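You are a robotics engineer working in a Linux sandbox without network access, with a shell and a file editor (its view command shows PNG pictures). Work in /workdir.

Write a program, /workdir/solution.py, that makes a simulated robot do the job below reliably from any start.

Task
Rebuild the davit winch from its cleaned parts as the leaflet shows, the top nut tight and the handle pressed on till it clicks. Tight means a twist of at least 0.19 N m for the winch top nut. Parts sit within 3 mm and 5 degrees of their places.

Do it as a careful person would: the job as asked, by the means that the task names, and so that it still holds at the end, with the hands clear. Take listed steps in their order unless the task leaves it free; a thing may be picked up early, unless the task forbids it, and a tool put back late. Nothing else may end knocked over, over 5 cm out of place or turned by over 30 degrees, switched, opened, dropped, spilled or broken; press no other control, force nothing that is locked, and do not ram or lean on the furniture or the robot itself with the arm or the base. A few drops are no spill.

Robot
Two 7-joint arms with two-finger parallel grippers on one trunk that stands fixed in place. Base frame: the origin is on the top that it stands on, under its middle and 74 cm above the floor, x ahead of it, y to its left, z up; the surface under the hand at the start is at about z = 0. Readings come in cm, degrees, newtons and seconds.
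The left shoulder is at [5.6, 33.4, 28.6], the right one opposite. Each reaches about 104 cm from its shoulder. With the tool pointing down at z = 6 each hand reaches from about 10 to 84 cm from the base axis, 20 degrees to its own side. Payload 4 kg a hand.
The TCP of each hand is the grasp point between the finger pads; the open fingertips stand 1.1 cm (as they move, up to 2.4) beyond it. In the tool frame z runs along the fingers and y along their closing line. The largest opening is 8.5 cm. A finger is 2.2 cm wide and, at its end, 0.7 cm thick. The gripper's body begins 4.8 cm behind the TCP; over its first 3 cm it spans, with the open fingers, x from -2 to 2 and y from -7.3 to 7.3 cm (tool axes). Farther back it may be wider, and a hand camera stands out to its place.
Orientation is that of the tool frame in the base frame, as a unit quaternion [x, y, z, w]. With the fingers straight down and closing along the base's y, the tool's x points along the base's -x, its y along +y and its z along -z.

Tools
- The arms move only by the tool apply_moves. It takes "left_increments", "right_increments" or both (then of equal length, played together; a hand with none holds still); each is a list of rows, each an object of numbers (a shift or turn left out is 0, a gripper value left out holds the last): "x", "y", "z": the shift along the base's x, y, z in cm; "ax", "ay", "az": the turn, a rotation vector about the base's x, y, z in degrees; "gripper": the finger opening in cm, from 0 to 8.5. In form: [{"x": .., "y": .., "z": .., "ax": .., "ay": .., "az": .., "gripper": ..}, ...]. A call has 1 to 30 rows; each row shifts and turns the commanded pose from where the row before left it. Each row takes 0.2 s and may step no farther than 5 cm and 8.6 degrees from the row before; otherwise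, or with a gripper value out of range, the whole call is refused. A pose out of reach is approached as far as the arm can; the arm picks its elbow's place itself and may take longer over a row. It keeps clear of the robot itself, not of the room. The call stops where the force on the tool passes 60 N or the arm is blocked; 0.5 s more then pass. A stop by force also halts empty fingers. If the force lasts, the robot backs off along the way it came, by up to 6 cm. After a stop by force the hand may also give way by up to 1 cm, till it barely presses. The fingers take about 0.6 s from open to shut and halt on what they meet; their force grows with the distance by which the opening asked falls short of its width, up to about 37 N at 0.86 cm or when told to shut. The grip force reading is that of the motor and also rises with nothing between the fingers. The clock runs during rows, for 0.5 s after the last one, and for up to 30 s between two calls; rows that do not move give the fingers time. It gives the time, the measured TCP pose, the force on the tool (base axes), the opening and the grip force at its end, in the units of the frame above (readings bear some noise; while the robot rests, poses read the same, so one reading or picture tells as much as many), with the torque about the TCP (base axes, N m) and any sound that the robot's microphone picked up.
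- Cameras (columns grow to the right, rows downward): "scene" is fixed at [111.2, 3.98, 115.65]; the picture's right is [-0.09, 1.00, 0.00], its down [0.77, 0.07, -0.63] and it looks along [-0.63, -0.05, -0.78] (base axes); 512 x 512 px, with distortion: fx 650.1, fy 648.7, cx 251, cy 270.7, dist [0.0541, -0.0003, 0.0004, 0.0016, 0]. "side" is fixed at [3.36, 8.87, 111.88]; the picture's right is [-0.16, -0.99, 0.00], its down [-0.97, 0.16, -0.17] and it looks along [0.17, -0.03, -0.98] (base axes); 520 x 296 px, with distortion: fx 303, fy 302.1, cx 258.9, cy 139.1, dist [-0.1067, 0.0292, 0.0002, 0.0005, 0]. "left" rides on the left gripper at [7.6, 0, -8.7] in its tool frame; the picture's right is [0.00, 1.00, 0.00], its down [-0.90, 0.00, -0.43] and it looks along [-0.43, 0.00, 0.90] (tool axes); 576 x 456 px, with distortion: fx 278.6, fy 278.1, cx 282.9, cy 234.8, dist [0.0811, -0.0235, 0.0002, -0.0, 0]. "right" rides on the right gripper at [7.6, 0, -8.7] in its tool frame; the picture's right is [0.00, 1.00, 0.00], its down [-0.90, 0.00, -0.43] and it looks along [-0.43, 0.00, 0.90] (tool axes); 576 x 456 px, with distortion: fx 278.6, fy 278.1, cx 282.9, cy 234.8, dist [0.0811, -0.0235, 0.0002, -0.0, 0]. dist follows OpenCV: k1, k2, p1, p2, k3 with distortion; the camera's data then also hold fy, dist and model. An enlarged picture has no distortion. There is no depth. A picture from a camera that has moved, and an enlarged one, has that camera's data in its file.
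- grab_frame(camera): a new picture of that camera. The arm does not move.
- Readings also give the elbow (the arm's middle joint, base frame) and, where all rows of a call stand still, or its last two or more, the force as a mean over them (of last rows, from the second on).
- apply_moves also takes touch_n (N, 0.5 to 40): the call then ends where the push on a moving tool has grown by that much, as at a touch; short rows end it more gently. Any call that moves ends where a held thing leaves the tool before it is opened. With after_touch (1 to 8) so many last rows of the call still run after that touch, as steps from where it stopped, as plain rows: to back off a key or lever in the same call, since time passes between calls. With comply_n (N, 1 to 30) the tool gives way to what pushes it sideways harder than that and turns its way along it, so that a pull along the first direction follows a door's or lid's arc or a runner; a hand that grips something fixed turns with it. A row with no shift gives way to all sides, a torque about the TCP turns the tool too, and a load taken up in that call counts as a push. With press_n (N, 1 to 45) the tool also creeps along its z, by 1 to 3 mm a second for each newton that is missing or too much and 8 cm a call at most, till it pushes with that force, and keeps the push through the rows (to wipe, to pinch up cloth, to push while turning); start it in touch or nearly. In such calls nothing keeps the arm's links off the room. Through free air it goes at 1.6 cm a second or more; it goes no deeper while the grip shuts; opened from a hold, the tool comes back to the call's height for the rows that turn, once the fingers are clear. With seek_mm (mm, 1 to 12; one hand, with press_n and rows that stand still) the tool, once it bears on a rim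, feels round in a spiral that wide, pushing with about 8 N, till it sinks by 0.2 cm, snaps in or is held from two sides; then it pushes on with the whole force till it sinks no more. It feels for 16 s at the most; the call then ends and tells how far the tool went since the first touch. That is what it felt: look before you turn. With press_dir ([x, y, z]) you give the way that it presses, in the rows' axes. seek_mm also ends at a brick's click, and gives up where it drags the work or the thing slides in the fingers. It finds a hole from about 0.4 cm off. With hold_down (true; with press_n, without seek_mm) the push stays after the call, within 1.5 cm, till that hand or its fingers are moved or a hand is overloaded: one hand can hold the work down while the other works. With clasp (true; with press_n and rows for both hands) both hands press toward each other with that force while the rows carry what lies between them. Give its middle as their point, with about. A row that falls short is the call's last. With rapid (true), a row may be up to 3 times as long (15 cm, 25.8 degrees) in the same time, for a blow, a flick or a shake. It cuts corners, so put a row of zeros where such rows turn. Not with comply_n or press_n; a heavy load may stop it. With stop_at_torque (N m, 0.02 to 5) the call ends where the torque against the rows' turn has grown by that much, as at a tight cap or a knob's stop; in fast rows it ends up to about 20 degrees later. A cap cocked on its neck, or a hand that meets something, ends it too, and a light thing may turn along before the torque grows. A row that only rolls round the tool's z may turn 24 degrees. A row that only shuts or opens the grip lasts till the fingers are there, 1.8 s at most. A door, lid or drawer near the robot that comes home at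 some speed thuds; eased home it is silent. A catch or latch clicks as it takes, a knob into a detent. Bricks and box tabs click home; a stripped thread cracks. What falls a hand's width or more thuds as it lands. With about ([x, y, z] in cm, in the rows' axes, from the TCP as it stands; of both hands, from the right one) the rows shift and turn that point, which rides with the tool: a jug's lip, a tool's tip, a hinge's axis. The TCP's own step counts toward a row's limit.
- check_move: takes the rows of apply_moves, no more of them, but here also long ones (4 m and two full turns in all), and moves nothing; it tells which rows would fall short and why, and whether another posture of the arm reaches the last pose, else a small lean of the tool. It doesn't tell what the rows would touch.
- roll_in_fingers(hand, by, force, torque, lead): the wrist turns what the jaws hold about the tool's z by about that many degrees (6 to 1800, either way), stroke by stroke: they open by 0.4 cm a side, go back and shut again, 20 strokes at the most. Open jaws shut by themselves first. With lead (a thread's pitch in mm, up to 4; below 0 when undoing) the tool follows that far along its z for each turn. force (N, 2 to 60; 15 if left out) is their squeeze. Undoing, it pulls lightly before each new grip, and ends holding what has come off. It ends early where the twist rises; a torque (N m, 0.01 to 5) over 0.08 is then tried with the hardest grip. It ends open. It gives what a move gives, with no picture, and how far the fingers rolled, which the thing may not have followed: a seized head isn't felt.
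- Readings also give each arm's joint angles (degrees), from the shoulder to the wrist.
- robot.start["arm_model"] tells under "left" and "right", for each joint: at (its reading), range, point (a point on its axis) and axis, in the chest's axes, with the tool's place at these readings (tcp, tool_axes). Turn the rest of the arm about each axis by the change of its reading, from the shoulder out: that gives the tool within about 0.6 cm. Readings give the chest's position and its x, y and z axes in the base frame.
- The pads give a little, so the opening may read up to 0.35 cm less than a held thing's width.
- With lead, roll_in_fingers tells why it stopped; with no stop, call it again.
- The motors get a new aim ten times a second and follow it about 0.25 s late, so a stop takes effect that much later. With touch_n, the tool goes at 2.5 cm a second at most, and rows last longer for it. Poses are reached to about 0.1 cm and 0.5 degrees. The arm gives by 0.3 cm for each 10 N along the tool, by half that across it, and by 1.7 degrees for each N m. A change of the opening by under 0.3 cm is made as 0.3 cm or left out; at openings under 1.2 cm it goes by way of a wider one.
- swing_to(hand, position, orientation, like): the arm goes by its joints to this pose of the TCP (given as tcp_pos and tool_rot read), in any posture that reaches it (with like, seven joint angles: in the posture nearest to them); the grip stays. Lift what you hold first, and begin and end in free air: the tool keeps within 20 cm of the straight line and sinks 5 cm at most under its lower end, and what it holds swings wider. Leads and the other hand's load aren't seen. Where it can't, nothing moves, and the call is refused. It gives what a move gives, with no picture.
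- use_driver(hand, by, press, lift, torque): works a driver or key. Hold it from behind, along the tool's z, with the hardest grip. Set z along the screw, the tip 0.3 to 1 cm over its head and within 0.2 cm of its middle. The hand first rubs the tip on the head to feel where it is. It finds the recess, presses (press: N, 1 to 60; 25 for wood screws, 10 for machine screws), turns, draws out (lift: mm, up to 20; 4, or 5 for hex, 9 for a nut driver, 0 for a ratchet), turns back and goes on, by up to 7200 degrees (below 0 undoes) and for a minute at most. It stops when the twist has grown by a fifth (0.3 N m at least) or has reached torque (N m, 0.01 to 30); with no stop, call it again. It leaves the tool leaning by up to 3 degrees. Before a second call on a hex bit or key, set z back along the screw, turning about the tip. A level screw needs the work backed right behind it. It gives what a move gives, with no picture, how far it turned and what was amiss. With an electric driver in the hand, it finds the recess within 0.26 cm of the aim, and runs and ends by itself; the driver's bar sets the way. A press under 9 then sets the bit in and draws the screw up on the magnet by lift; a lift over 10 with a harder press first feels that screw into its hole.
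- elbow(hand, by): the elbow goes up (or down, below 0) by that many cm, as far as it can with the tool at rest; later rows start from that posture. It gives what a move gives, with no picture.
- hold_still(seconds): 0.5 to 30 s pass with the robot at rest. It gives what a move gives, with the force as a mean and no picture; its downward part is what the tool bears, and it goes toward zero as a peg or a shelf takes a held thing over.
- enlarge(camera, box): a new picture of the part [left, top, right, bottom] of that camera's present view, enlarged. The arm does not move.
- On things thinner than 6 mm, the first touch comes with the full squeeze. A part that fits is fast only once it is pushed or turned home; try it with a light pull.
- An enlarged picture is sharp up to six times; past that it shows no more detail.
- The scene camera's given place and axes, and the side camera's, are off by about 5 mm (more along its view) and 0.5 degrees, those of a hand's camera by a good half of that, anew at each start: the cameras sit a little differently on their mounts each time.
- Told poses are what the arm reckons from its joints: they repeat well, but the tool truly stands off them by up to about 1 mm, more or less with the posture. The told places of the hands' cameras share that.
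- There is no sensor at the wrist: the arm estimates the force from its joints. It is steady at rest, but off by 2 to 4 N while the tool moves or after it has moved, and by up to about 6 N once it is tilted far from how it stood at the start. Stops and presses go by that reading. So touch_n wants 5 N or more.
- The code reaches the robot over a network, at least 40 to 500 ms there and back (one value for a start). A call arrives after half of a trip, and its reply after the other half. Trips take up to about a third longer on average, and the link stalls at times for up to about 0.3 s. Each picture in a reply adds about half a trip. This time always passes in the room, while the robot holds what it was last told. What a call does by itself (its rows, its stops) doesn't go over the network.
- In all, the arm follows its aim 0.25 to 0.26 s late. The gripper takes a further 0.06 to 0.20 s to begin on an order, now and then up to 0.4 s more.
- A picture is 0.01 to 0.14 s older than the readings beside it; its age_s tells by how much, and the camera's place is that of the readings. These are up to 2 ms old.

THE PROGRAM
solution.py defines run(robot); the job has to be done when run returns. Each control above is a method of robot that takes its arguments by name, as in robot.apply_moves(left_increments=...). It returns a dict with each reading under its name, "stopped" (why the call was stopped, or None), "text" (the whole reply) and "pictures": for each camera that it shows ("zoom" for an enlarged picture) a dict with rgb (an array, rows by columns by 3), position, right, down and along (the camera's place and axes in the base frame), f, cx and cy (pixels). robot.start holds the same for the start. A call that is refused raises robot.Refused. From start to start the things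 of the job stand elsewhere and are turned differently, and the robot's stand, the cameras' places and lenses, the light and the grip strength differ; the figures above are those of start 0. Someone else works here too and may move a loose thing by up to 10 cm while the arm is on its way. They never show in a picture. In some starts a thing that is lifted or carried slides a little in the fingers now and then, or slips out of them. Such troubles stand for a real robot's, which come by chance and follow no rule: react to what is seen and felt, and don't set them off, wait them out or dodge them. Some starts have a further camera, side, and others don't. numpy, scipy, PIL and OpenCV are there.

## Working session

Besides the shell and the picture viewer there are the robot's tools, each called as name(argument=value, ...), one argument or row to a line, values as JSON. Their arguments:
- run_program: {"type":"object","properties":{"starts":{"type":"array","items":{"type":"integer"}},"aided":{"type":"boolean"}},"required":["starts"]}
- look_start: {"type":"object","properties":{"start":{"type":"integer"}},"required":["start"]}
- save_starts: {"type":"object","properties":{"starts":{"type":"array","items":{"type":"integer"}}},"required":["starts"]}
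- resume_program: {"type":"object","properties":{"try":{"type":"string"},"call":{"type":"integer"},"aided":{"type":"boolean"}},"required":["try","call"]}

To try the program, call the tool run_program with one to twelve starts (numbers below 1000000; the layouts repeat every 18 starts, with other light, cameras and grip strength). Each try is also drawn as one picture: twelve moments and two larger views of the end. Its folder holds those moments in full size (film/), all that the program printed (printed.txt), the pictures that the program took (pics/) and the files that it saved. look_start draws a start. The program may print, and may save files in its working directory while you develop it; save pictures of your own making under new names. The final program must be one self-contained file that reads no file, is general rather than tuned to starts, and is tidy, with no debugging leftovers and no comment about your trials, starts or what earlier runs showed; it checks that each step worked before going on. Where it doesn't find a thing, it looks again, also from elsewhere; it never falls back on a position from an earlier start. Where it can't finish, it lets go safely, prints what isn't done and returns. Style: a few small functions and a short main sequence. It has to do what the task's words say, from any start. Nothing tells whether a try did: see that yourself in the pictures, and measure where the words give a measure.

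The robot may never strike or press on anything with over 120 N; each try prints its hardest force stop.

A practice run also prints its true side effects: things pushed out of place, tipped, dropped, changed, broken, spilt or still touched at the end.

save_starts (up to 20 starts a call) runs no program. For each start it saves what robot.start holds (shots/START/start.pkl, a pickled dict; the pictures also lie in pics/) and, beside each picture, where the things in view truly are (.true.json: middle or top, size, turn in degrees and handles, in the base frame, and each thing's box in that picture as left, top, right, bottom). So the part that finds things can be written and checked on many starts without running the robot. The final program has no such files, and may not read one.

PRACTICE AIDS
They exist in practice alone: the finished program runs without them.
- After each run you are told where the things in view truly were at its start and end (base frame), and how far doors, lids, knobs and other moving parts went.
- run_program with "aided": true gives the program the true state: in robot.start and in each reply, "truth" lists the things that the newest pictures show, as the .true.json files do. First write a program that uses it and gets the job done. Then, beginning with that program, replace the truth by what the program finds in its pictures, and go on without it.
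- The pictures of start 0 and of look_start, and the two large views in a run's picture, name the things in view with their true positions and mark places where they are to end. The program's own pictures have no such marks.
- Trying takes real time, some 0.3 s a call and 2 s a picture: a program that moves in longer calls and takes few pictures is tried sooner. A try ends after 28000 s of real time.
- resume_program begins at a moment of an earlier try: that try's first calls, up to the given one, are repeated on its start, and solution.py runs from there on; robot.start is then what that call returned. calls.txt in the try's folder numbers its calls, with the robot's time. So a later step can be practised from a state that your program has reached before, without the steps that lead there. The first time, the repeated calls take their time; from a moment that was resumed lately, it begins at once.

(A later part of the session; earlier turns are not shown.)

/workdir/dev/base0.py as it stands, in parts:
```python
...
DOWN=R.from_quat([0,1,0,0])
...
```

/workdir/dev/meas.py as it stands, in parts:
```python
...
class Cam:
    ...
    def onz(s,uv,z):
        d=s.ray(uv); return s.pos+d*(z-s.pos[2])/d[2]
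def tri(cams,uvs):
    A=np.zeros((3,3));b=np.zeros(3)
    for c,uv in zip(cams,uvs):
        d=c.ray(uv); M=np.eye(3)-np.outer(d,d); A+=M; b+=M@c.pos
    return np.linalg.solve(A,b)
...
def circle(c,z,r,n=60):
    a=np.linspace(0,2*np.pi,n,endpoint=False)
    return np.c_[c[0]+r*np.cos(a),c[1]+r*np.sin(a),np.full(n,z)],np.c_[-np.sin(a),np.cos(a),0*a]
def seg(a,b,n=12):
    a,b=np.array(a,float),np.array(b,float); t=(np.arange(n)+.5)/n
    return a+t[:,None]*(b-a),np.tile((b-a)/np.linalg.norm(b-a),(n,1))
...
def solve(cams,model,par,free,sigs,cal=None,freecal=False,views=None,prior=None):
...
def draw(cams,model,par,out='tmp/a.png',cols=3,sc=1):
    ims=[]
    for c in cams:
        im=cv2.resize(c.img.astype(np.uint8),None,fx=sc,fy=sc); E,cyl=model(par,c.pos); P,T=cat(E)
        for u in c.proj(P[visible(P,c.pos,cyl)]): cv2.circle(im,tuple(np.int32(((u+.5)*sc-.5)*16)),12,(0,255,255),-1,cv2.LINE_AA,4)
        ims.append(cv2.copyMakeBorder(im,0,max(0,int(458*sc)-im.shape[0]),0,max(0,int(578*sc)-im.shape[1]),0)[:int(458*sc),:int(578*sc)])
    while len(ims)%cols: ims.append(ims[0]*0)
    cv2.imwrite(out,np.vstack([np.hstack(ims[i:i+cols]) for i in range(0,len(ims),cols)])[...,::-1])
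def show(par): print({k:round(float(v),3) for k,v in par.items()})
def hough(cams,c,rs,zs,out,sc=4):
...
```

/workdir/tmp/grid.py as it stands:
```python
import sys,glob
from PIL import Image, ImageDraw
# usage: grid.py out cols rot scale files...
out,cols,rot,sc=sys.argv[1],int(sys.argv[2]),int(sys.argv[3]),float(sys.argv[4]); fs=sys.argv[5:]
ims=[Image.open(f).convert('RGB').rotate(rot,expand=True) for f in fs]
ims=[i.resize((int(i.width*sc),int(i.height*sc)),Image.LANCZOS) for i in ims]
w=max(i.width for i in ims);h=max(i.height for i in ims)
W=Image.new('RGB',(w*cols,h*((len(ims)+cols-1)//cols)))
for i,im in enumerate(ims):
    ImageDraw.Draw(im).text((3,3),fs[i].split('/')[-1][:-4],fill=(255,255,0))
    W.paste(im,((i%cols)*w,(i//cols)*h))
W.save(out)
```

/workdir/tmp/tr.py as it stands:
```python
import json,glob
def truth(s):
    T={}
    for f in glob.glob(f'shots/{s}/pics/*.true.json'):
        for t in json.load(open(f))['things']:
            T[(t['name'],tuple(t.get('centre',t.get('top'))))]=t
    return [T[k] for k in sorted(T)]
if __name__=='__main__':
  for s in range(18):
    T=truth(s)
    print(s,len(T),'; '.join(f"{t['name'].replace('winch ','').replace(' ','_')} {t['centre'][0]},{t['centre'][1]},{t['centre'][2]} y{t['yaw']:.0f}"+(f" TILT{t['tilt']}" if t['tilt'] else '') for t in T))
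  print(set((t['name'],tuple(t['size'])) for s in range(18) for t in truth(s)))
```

View /workdir/tmp/a.png

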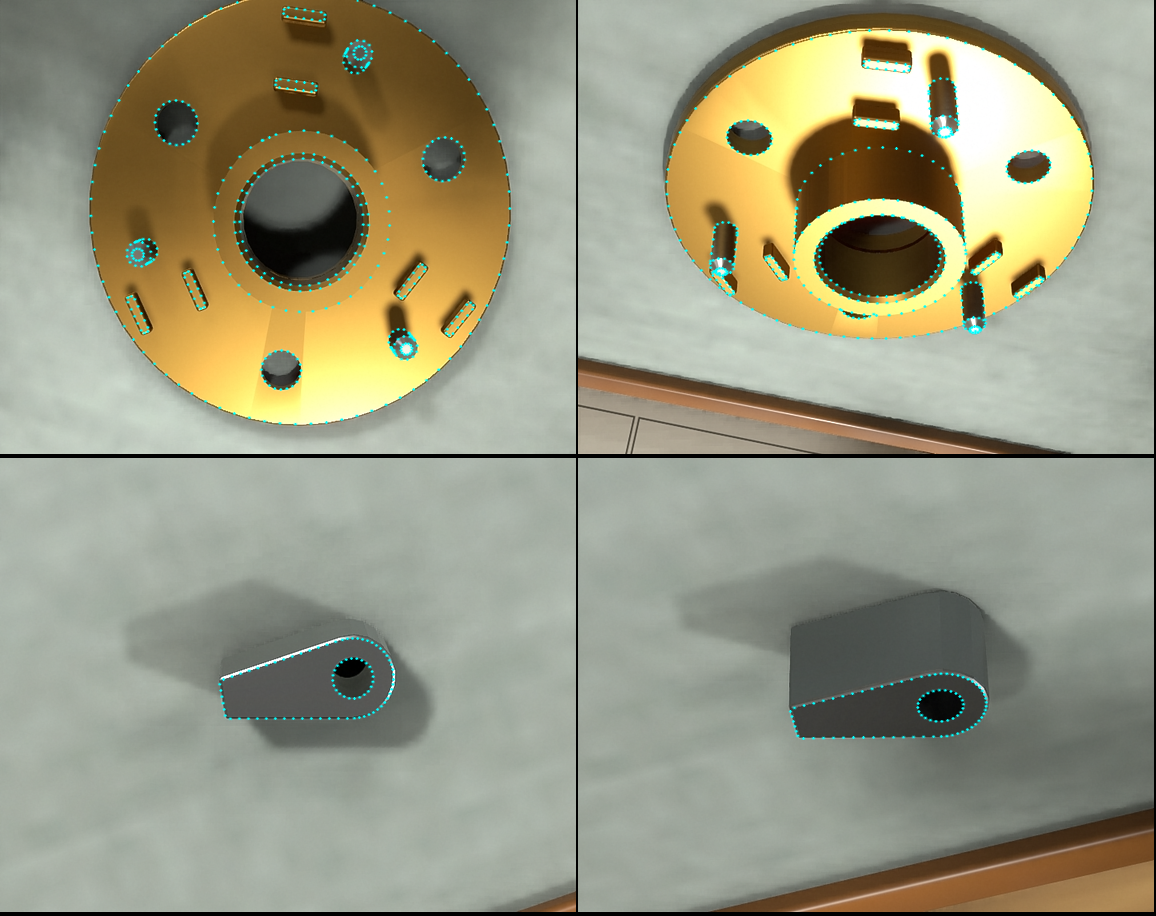

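```bash
cd /workdir; cat > tmp/parts3.py <<'E'
import sys; sys.path.insert(0,'dev')
from meas import *
L=pickle.load(open('runs/007_start0/log.pkl','rb'))
PR=np.array([20]*3+[1000]*3)
def cams(i,c): return [Cam(L[i],c),Cam(L[i+1],c)]
# right camera: rough calibration from bores at known places
K={24:(43.1,-27.6,11.65,1.8),26:(45.6,-40.6,2.5,2.6),28:(36,-40.6,2.4,.92),32:(25.6,-23.6,3.0,1.27)}
C=sum([cams(i,np.zeros(6)) for i in (26,28)],[])
def m(p,eye): return [circle((45.6,-40.6),2.5,p['a']),circle((36,-40.6),2.4,p['b'])],[]
p,cal,_=solve(C,m,dict(a=2.6,b=.92),['a','b'],[20,14,10,7,5,3,2,1],np.array([0,0,.35,0,0,0]),True,np.zeros((4,6)),PR*3); show(p); print(cal[:3],np.degrees(cal[3:]))
D=cams(24,cal); print('drum top',tri(D,[(1436-1152,228),(857-576,822-456)]))
p,_,_=solve(D,lambda p,e:([circle((p['x'],p['y']),p['z'],p['a']),circle((p['x'],p['y']),p['z'],p['b'])],[]),dict(x=43.1,y=-27.6,z=11.65,a=1.8,b=2.75),['x','y','z','a','b'],[8,5,3,2,1],cal); show(p)
hough(D,(p['x'],p['y']),np.arange(1.5,5.6,.025),np.arange(1,12,.05),22)
c=np.array([p['x'],p['y']])
P=cams(26,cal); hough(P,(45.6,-40.6),np.arange(.4,2.8,.02),np.arange(1,3.2,.025),10)
N=cams(28,cal); hough(N,(36,-40.6),np.arange(.6,1.9,.02),np.arange(1,2.8,.025),6)
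H=cams(32,cal); o=tri(H,[(1426-1152,1147-912),(1427-1152,728-456)]); print('hub',o)
def hub(p,e):
    c=np.array([p['x'],p['y']]); at=lambda r,a: c+r*np.array([np.cos(np.radians(p['yaw']+a)),np.sin(np.radians(p['yaw']+a))])
    u=at(1,0)-c; v=at(1,90)-c
    E=[circle(c,p['z']-.05,p['ro'])]+[seg(np.r_[at(p['ri'],22.5+45*k),p['z']],np.r_[at(p['ri'],67.5+45*k),p['z']],6) for k in range(8)]
    E+=[seg(np.r_[c+u*1.3+s*v*p['w0'],p['zb']],np.r_[c+u*13.7+s*v*p['w1'],p['zb']],60) for s in(1,-1)]
    return E,[]
HH=H+cams(30,cal)
p=dict(x=o[0],y=o[1],z=o[2],yaw=-90,ro=1.3,ri=.69,w0=.8,w1=.7,zb=o[2]-.2)
p,_,V=solve(HH,hub,p,list(p),[8,6,4,3,2,1.5,1],cal,False,np.zeros((4,6)),PR); show(p)
hough(H,(p['x'],p['y']),np.arange(.4,1.6,.02),np.arange(1,3.6,.025),6)
G=HH[2:]; k=tri(G,[(1108-576,687-456),(1097-576,1240-912)]); print('knob top',k)
hough(G,(p['x']+15*np.cos(np.radians(p['yaw'])),p['y']+15*np.sin(np.radians(p['yaw']))),np.arange(.5,1.6,.025),np.arange(1,9,.05),10)
draw(HH,hub,p,'tmp/a.png',4,.75)
E
time python3 tmp/parts3.py 2>&1 | grep -v Warn; python3 - <<'E'
import pickle,numpy as np,cv2
d=pickle.load(open('/workdir/shots/14/start.pkl','rb'))
im=d['pictures']['scene']['rgb']; cv2.imwrite('/workdir/tmp/b.png',np.hstack([cv2.resize(im[180:270,200:310],None,fx=6,fy=6,interpolation=cv2.INTER_CUBIC),cv2.resize(im[230:320,20:130],None,fx=6,fy=6,interpolation=cv2.INTER_CUBIC)])[...,::-1])
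E
```

```text
rms px 0.29 support 0.38
{'a': 2.606, 'b': 0.932}
[-0.10595964 -0.15165943  0.35579144] [ 0.0169999  -0.52065414  0.53667505]
drum top [ 43.09150337 -27.69850501  11.64939105]
rms px 0.65 support 0.62
{'x': 43.122, 'y': -27.658, 'z': 11.681, 'a': 1.815, 'b': 2.751}
r1.80 z11.70 (0.51)  r2.75 z11.70 (0.41)  r2.90 z11.55 (0.41)  r5.10 z5.05 (0.38)  r1.82 z5.25 (0.34)  r2.87 z11.80 (0.34)  r1.85 z4.95 (0.34)  r1.87 z10.90 (0.32)  r2.97 z10.90 (0.31)  r1.77 z6.10 (0.31)  r2.20 z1.00 (0.29)  r5.25 z4.30 (0.29)  r2.77 z11.40 (0.29)  r1.75 z6.45 (0.28)  r5.35 z3.70 (0.27)  r2.85 z10.80 (0.27)  r4.97 z5.80 (0.26)  r4.82 z6.65 (0.25)  r3.05 z9.65 (0.25)  r2.12 z1.55 (0.25)  r3.42 z7.05 (0.25)  r4.85 z6.40 (0.25)
r2.60 z2.50 (0.47)  r0.58 z2.67 (0.45)  r0.94 z2.37 (0.41)  r0.72 z2.52 (0.40)  r1.04 z2.50 (0.35)  r2.64 z2.15 (0.34)  r0.72 z2.15 (0.33)  r2.70 z1.75 (0.32)  r2.68 z1.92 (0.32)  r0.60 z1.82 (0.32)
r0.94 z2.42 (0.36)  r1.76 z2.42 (0.28)  r0.94 z1.22 (0.27)  r0.92 z1.50 (0.24)  r1.78 z1.27 (0.20)  r1.72 z2.77 (0.17)
hub [ 25.51298155 -23.59038178   2.97527637]
rms px 0.59 support 0.52
{'x': 25.484, 'y': -23.567, 'z': 2.956, 'yaw': -89.544, 'ro': 1.283, 'ri': 0.666, 'w0': 0.819, 'w1': 0.614, 'zb': 2.496}
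r0.64 z2.95 (0.55)  r1.28 z2.90 (0.48)  r0.60 z1.75 (0.33)  r0.62 z1.30 (0.25)  r1.28 z2.05 (0.20)  r1.00 z2.42 (0.19)
knob top [ 25.64663397 -38.55779935   8.84050762]
r0.90 z8.85 (0.49)  r1.00 z8.60 (0.49)  r1.28 z2.55 (0.38)  r1.15 z2.30 (0.36)  r1.28 z3.00 (0.36)  r1.23 z7.85 (0.35)  r1.10 z2.65 (0.35)  r1.28 z6.50 (0.28)  r1.28 z5.20 (0.22)  r1.28 z4.65 (0.22)
real	0m6.179s
user	0m9.074s
sys	0m0.192s
```

View /workdir/tmp/a.png

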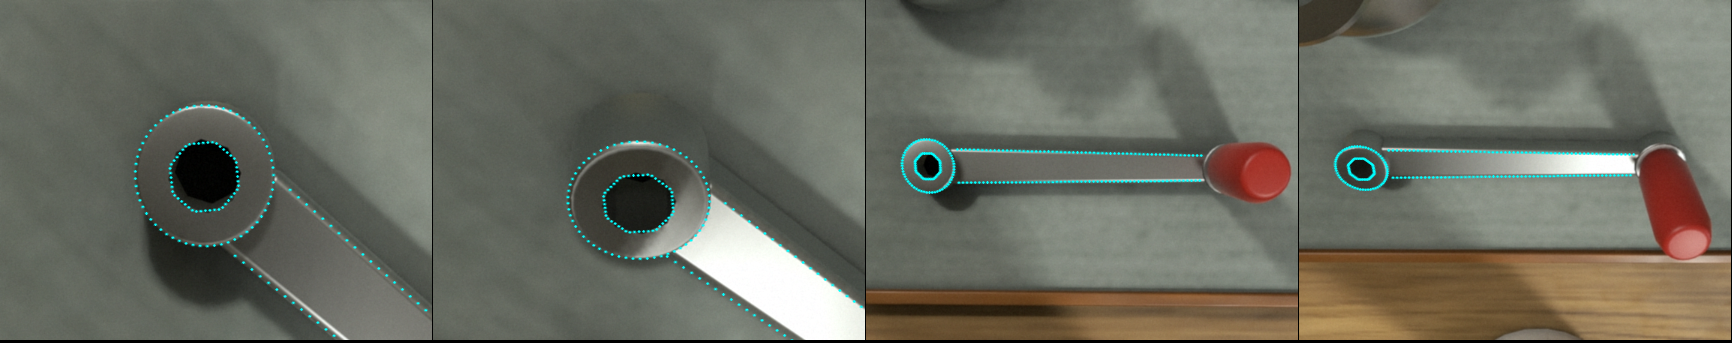

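View /workdir/tmp/b.png

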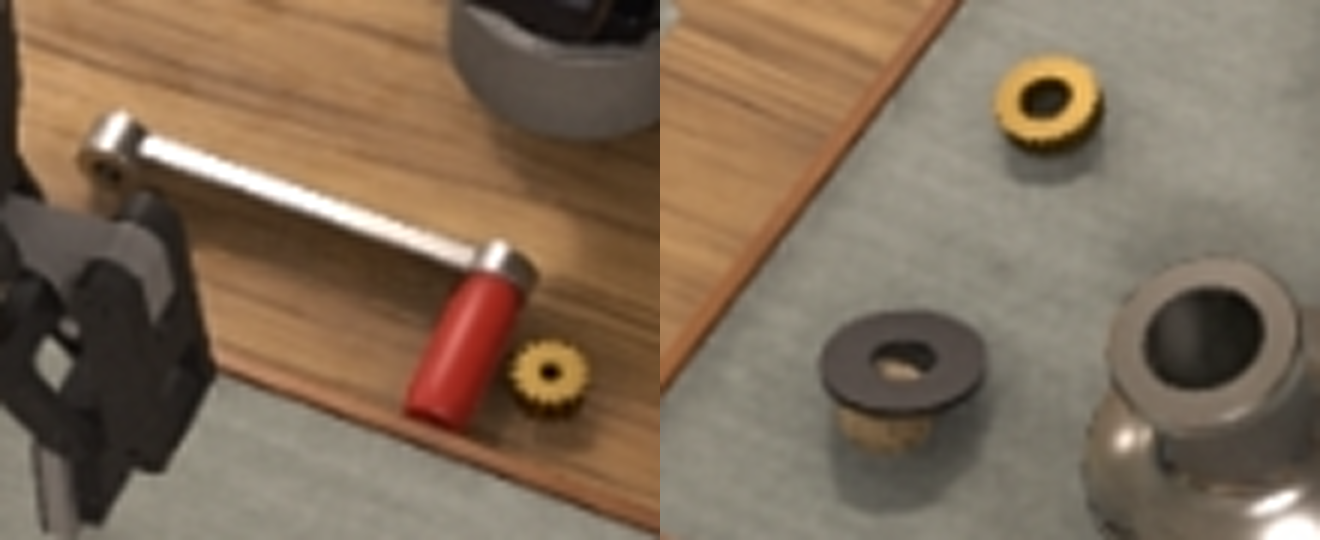

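```bash
cd /workdir; cat > tmp/parts4.py <<'E'
import sys; sys.path.insert(0,'dev')
from meas import *
L=pickle.load(open('runs/007_start0/log.pkl','rb'))
PR=np.array([20]*3+[1000]*3)
calr=np.r_[-0.106,-0.152,0.356,np.radians([0.017,-0.52,0.537])]
par0,cal=pickle.load(open('tmp/pedfit.pkl','rb'))
def hub(p,e):
    c=np.array([p['x'],p['y']]); at=lambda r,a: c+r*np.array([np.cos(np.radians(p['yaw']+a)),np.sin(np.radians(p['yaw']+a))])
    u=at(1,0)-c; v=at(1,90)-c
    E=[circle(c,p['z']-.05,p['ro'])]+[seg(np.r_[at(p['ri'],p['ph']+45*k),p['z']],np.r_[at(p['ri'],p['ph']+45+45*k),p['z']],6) for k in range(8)]
    E+=[seg(np.r_[c+u*1.3+s*v*p['w0'],p['zb']],np.r_[c+u*13.7+s*v*p['w1'],p['zb']+p['dz']],60) for s in(1,-1)]
    return E,[]
HH=[Cam(L[i],calr) for i in (32,33,30,31)]
p=dict(x=25.55,y=-23.6,z=2.98,yaw=-90,ro=1.28,ri=.68,w0=.78,w1=.6,zb=2.75,ph=0,dz=0)
p,_,V=solve(HH,hub,p,list(p),[6,4,3,2,1.5,1],calr,False,np.zeros((4,6)),PR/3); show(p)
draw(HH,hub,p,'tmp/c1.png',4,.75)
def top(p,e):
    c=np.array([p['x'],p['y']]); at=lambda r,a: c+r*np.array([np.cos(np.radians(a)),np.sin(np.radians(a))])
    E=[]
    for k in range(8):
        a,b=p['ph']+45*k,p['ph']+45+45*k
        E+=[seg(np.r_[at(p['ro2'],a),p['ztop']],np.r_[at(p['ro2'],b),p['ztop']],4),seg(np.r_[at(p['ro'],a),p['zo']],np.r_[at(p['ro'],b),p['zo']],4),seg(np.r_[at(p['ro'],a),15.7],np.r_[at(p['ro'],a),p['zo']],5)]
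    return E,[(c,2,p['zo'],.57,0)]
C=[Cam(L[i],cal) for i in (8,3,4,7,0,1,2)]
p=dict(x=par0['x'],y=par0['y'],ph=0,ro=.65,ro2=.52,zo=16.87,ztop=17.0)
p,_,V=solve(C,top,p,list(p),[3,2,1.5,1],cal,False,np.zeros((7,6)),PR); show(p)
hough(C,(par0['x'],par0['y']),np.arange(.7,1.3,.02),np.arange(13,16,.025),12)
draw(C[:4],top,p,'tmp/c2.png',4,.75)
cv2.imwrite('tmp/a.png',np.vstack([cv2.imread('tmp/c1.png'),cv2.imread('tmp/c2.png')]))
# tray rim height
A=[Cam(L[i],cal) for i in (20,21)]
for uv in ((648-576,100),(682-576,100),(607-576,100)):
    print([np.round(A[0].onz(uv,z)[1],2) for z in (0,1.2,1.5,1.8,2.1)])
for uv in ((1207-1152,280),(1222-1152,270),(1183-1152,280)):
    print([np.round(A[1].onz(uv,z)[1],2) for z in (0,1.2,1.5,1.8,2.1)])
E
python3 tmp/parts4.py 2>&1 | grep -v Warn
```

```text
rms px 0.52 support 0.6
{'x': 25.487, 'y': -23.587, 'z': 2.954, 'yaw': -89.466, 'ro': 1.283, 'ri': 0.673, 'w0': 0.795, 'w1': 0.612, 'zb': 2.47, 'ph': -0.311, 'dz': 0.372}
rms px 0.42 support 0.6
{'x': 35.568, 'y': -8.655, 'ph': -0.023, 'ro': 0.656, 'ro2': 0.524, 'zo': 16.849, 'ztop': 17.002}
r0.88 z13.68 (0.44)  r1.20 z13.53 (0.42)  r1.06 z13.68 (0.42)  r0.78 z15.50 (0.33)  r0.92 z13.25 (0.32)  r0.90 z15.30 (0.31)  r0.88 z15.40 (0.31)  r0.70 z15.73 (0.30)  r0.90 z14.23 (0.30)  r0.78 z15.95 (0.29)  r0.70 z13.00 (0.29)  r0.92 z14.70 (0.27)
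[np.float64(31.32), np.float64(31.08), np.float64(31.02), np.float64(30.95), np.float64(30.89)]
[np.float64(30.83), np.float64(30.61), np.float64(30.55), np.float64(30.5), np.float64(30.44)]
[np.float64(31.91), np.float64(31.64), np.float64(31.57), np.float64(31.5), np.float64(31.44)]
[np.float64(32.34), np.float64(31.86), np.float64(31.74), np.float64(31.63), np.float64(31.51)]
[np.float64(32.06), np.float64(31.6), np.float64(31.49), np.float64(31.37), np.float64(31.26)]
[np.float64(32.69), np.float64(32.19), np.float64(32.06), np.float64(31.94), np.float64(31.81)]
```

View /workdir/tmp/a.png

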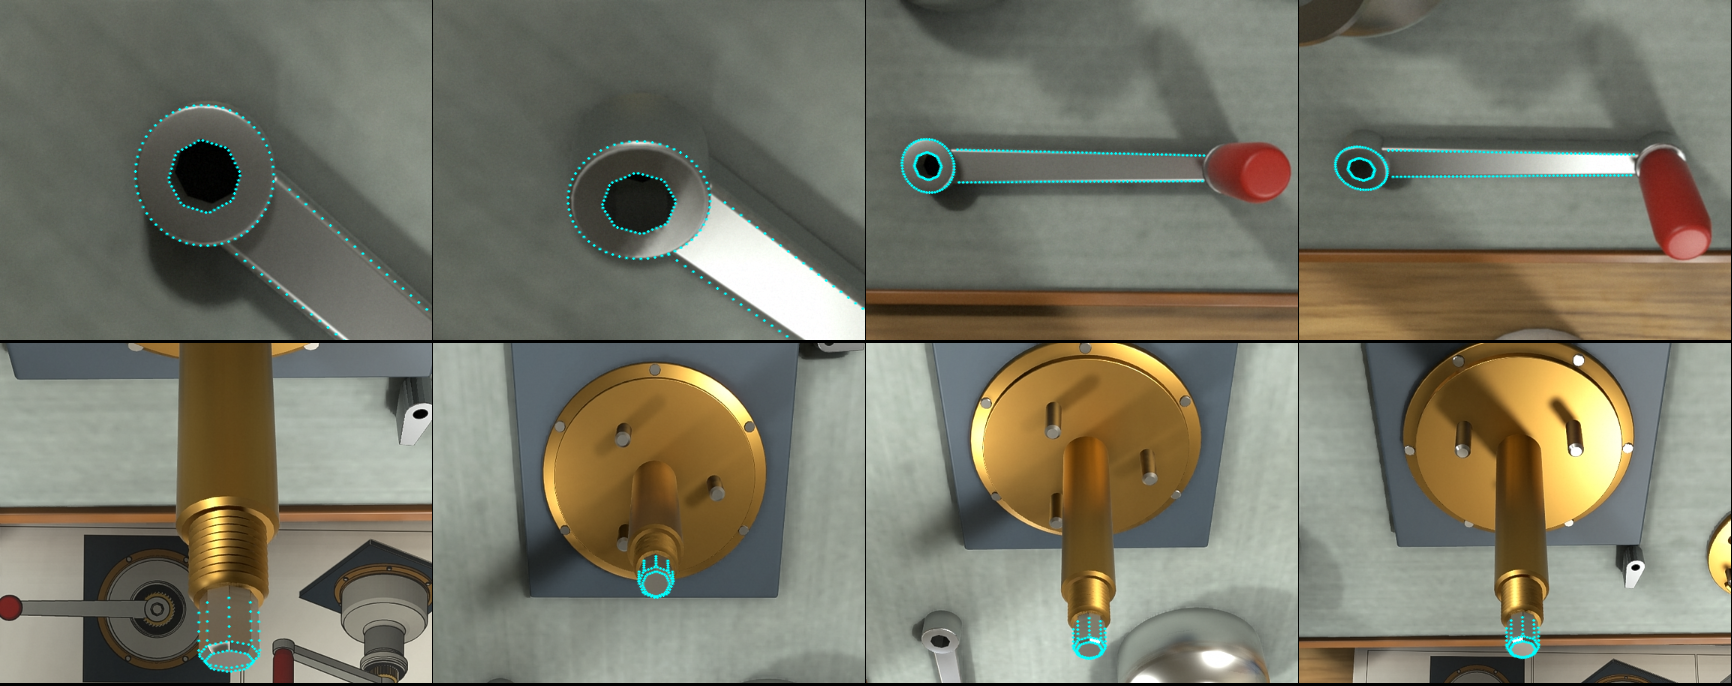

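```bash
cd /workdir
cat > tmp/kin.py <<'E'
import pickle,numpy as np
from scipy.spatial.transform import Rotation as R
L=pickle.load(open('runs/007_start0/log.pkl','rb'))
for s in (0,5,14):
  m=pickle.load(open(f'shots/{s}/start.pkl','rb'))['arm_model']
  for h in m:
    P=np.array(m[h]['point']); print(s,h,P[0],P[1],np.round([np.linalg.norm(P[3]-P[1]),np.linalg.norm(P[5]-P[3]),np.linalg.norm(m[h]['tcp']-P[5])],2))
for e in L[::3]:
    h=e['hand']; st=e['st']; j=np.array(st[h+'_joint angles']); s=-1 if h=='left' else 1
    A=R.from_euler('ZYZ',[s*j[0],j[1],-s*j[2]],degrees=True); B=A*R.from_euler('y',j[3],degrees=True); C=B*R.from_euler('ZYZ',[-s*j[4],j[5],-s*j[6]+180],degrees=True)
    p=np.array([6,-s*33,28.57])+A.apply([0,0,42.1])+B.apply([0,0,31.4])+C.apply([0,0,30.95])
    print(h,j,np.round(p-st[h+'_tcp_pos'],1),round(np.degrees((C*R.from_quat(st[h+'_tool_rot']).inv()).magnitude()),2))
E
python3 tmp/kin.py
cat > solution.py <<'E'
import numpy as np, time
from scipy.spatial.transform import Rotation as R
def ori(y,t): return R.from_euler('z',y,degrees=True)*R.from_euler('y',t,degrees=True)*R.from_quat([0,1,0,0])
def run(robot):
    t0=time.time()
    def rep(n,st,h='left'): print(n,round(time.time()-t0,1),st['t'],st['stopped'],st[h+'_tcp_pos'],st[h+'_tool_rot'],st[h+'_joint angles'],st[h+'_contact_force'])
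    st=robot.swing_to(hand='right',position=[30,-50,35],orientation=list(ori(-180,0).as_quat())); rep('park',st,'right')
    st=robot.swing_to(hand='left',position=[35.6,0,26],orientation=list(ori(80,52).as_quat())); rep('a',st); print(st['text'][-400:])
    st=robot.swing_to(hand='left',position=[35.6,0,26],orientation=list(ori(300,38).as_quat())); rep('b',st)
    st=robot.hold_still(seconds=1); rep('hold',st)
    for i in range(2):
        st=robot.apply_moves(left_increments=[dict(x=0.)]); rep('zero',st)
    st=robot.apply_moves(left_increments=[dict(x=.05)]); rep('x.05',st)
    st=robot.apply_moves(left_increments=[dict(z=2.)]*3); rep('z6',st)
    st=robot.hold_still(seconds=1); rep('hold',st)
    st=robot.apply_moves(left_increments=[dict(z=-2.)]*3,touch_n=8); rep('z-6 touch',st)
    st=robot.hold_still(seconds=10); rep('hold10',st)
    c=robot.check_move(left_increments=[dict(z=-10.),dict(x=80.)]); print(time.time()-t0,c)
    robot.enlarge(camera='left',box=[100,100,300,258]); print(time.time()-t0)
E
```

```text
0 left [  6.    33.   -12.83] [ 5.6  33.36  0.  ] [42.09 31.44 30.95]
0 right [  6.   -33.   -12.83] [  6.27 -33.47   0.  ] [42.08 31.44 30.95]
5 left [  6.    33.   -12.83] [ 5.99 33.54  0.  ] [42.08 31.43 30.95]
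5 right [  6.   -33.   -12.83] [  5.96 -33.54   0.  ] [42.09 31.45 30.95]
14 left [  6.    33.   -12.83] [ 6.53 33.07  0.  ] [42.08 31.44 30.95]
14 right [  6.   -33.   -12.83] [  6.33 -33.43   0.  ] [42.08 31.44 30.95]
left [ 26.7  37.7 -64.6  67.5  33.6  93.7  96.4] [ 0.6 -1.  -0.7] 0.13
left [  49.8   23.9   -3.2   70.8    1.1   85.4 -143.2] [ 0.1  0.  -0. ] 0.08
left [ 25.2   5.4  11.6 117.2 -49.3  57.8 103.7] [-0.2  0.2  0.1] 0.12
left [59.9 39.6 -5.2 75.2 12.3 71.2 51. ] [ 0.2 -0.   0. ] 0.13
left [ 19.8  32.3  19.7  99.  -22.9  57.1 131.2] [-0.4  0.2  0.3] 0.03
left [ 56.4  45.8  45.9  94.8 -19.   78.2  35. ] [-0.6  0.4  0.7] 0.13
left [ 5.350e+01  1.000e-01  3.920e+01  1.452e+02  1.300e+00  2.520e+01
 -5.300e+00] [-0.6  0.6  0.1] 0.12
left [  8.   33.2  -3.8 106.7   1.2  67.8  -2.5] [ 0.1  0.1 -0. ] 0.12
right [  -7.5   20.2  -41.1   96.3   22.3   74.7 -129.7] [ 0.8  0.1 -0.3] 0.13
right [-65.1  49.1 -52.3  95.9  12.2  60.9 -75.9] [ 0.6 -0.5 -0.8] 0.09
right [ -99.7   36.9 -146.9  140.3   29.4   67.6  -61.9] [ 2.1 -1.  -0.4] 0.1
right [-19.2  36.4 -71.6 119.5  32.6  68.4 -31.2] [ 1.2  0.3 -0.7] 0.05
```

run_program(
  starts=[0],
)

```text
start 0: the program ran to its end; ended at 45 s after 13 calls; force stops 0; side effects: none; picture: runs/008_start0/film.png
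truly, at the start (base frame, cm): large winch gear middle [25.6, 5.4, 1.9], turned -90.0 degrees; small winch gear middle [35.0, 21.1, 1.9], turned 118.0 degrees; small winch gear middle [15.6, 21.4, 0.7], turned 147.0 degrees; small winch gear middle [22.8, 28.5, 1.9], turned 144.0 degrees; gear carrier middle [44.1, 7.9, 2.2], turned -78.0 degrees; winch pawl middle [45.1, -1.4, 1.9], turned -6.0 degrees; winch pawl middle [30.0, 28.1, 1.7], turned -146.0 degrees; winch pawl middle [23.6, 17.9, 1.9], turned 79.0 degrees; roller bearing middle [46.6, 18.6, 2.5], turned -19.0 degrees; bearing spacer middle [33.3, 27.1, 2.0], turned -143.0 degrees; roller bearing middle [46.5, 25.1, 2.5], turned -15.0 degrees; winch drum middle [43.1, -27.6, 6.4], turned -90.0 degrees; winch top plate middle [45.6, -40.6, 2.3], turned -90.0 degrees; winch top nut middle [36.0, -40.6, 1.8], turned 14.0 degrees; winch handle middle [25.6, -31.1, 4.9], turned -90.0 degrees; winch leaflet middle [63.8, 0.1, 13.3], turned -92.0 degrees
truly, at the end (base frame, cm): large winch gear middle [25.6, 5.4, 1.9], turned -90.0 degrees; small winch gear middle [35.0, 21.1, 1.9], turned 118.0 degrees; small winch gear middle [15.6, 21.4, 0.7], turned 147.0 degrees; small winch gear middle [22.8, 28.5, 1.9], turned 144.0 degrees; gear carrier middle [44.1, 7.9, 2.2], turned -78.0 degrees; winch pawl middle [45.1, -1.4, 1.9], turned -6.0 degrees; winch pawl middle [30.0, 28.1, 1.7], turned -146.0 degrees; winch pawl middle [23.6, 17.9, 1.9], turned 79.0 degrees; roller bearing middle [46.6, 18.6, 2.5], turned -19.0 degrees; bearing spacer middle [33.3, 27.1, 2.0], turned -143.0 degrees; roller bearing middle [46.5, 25.1, 2.5], turned -15.0 degrees; winch drum middle [43.1, -27.6, 6.4], turned -90.0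 degrees; winch top plate middle [45.6, -40.6, 2.3], turned -90.0 degrees; winch top nut middle [36.0, -40.6, 1.8], turned 14.0 degrees; winch handle middle [25.6, -31.1, 4.9], turned -90.0 degrees; winch pedestal middle [35.6, -8.6, 9.1], turned -90.0 degrees
park 7.6 6.1 None [29.97, -49.99, 35.01] [1.0, 0.001, 0.001, 0.001] [-31.4, -2.5, 3.9, 101.0, 0.2, 81.3, 35.4] [-0.3, 0.2, 0.8]
a 11.7 9.9 None [35.65, -0.01, 25.99] [-0.579, 0.688, -0.283, -0.335] [-31.5, 37.4, -68.3, 117.1, -28.4, 32.4, 95.9] [0.9, -1.6, -2.7]
, 62.41]
right_tcp_pos: [29.99, -49.98, 35.0]
right_tool_rot: [1.0, 0.002, 0.0, 0.001]
right_contact_force: [-0.4, 0.5, 0.9]
right_torque: [-0.08, -0.03, -0.05]
right_opening: 8.52
right_grasp_force: 0.0
right_joint angles: [-31.4, -2.5, 3.9, 101.0, 0.2, 81.4, 35.4]
right_elbow: [4.22, -32.5, 70.61]
chest position: [0.01, -0.0, 28.57]
chest axes: [[1.0, 0.0, 0.0], [0.0, 1.0, 0.0], [0.0, 0.0, 1.0]]
b 26.6 23.7 None [35.55, 0.01, 26.01] [0.475, 0.818, 0.162, -0.282] [-124.4, -50.2, -163.7, 49.9, -1.0, 117.5, -160.8] [-2.4, 0.1, -1.7]
hold 28.6 25.4 None [35.55, 0.01, 26.02] [0.475, 0.818, 0.162, -0.282] [-124.4, -50.2, -163.7, 49.9, -1.0, 117.5, -160.8] [-2.5, 0.0, -1.5]
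zero 29.5 26.3 None [35.55, 0.01, 26.02] [0.475, 0.818, 0.162, -0.282] [-124.4, -50.2, -163.7, 49.9, -1.0, 117.5, -160.8] [-2.4, 0.0, -1.7]
zero 30.4 27.1 None [35.55, 0.01, 26.02] [0.475, 0.818, 0.162, -0.282] [-124.4, -50.2, -163.7, 49.9, -1.0, 117.5, -160.8] [-2.2, 0.2, -1.6]
x.05 31.9 28.0 None [35.67, -0.03, 26.04] [0.475, 0.818, 0.162, -0.282] [-124.4, -50.3, -163.7, 49.7, -1.0, 117.6, -160.7] [-2.6, -1.6, -1.4]
z6 33.2 29.0 None [35.63, 0.09, 26.41] [0.475, 0.818, 0.161, -0.281] [-128.6, -49.4, -174.6, 49.9, 4.7, 117.7, -165.5] [-3.8, -0.2, -3.3]
hold 36.0 30.7 None [35.62, 0.08, 26.41] [0.475, 0.818, 0.161, -0.281] [-128.6, -49.4, -174.6, 49.9, 4.6, 117.7, -165.5] [-3.7, 0.0, -3.3]
z-6 touch 39.8 33.8 None [35.58, 0.08, 20.37] [0.475, 0.817, 0.162, -0.282] [-123.7, -52.6, -163.1, 55.9, -2.2, 109.4, -161.2] [-2.0, -1.8, -1.4]
hold10 51.7 44.4 None [35.59, 0.09, 20.39] [0.475, 0.818, 0.162, -0.281] [-123.7, -52.5, -163.1, 55.9, -2.2, 109.4, -161.2] [-1.8, -1.5, -1.4]
52.517585039138794 {'stopped': None, 'text': 'left hand would fall short: row 2 (row 2: joint 3, 6 at its end (1 is at the shoulder); short by 66.4 cm and 0.0 degrees; no clear posture reaches the last pose from here)', 'left hand would fall short': 'row 2 (row 2: joint 3, 6 at its end (1 is at the shoulder); short by 66.4 cm and 0.0 degrees; no clear posture reaches the last pose from here)', 'pictures': {}}
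53.380531311035156
```

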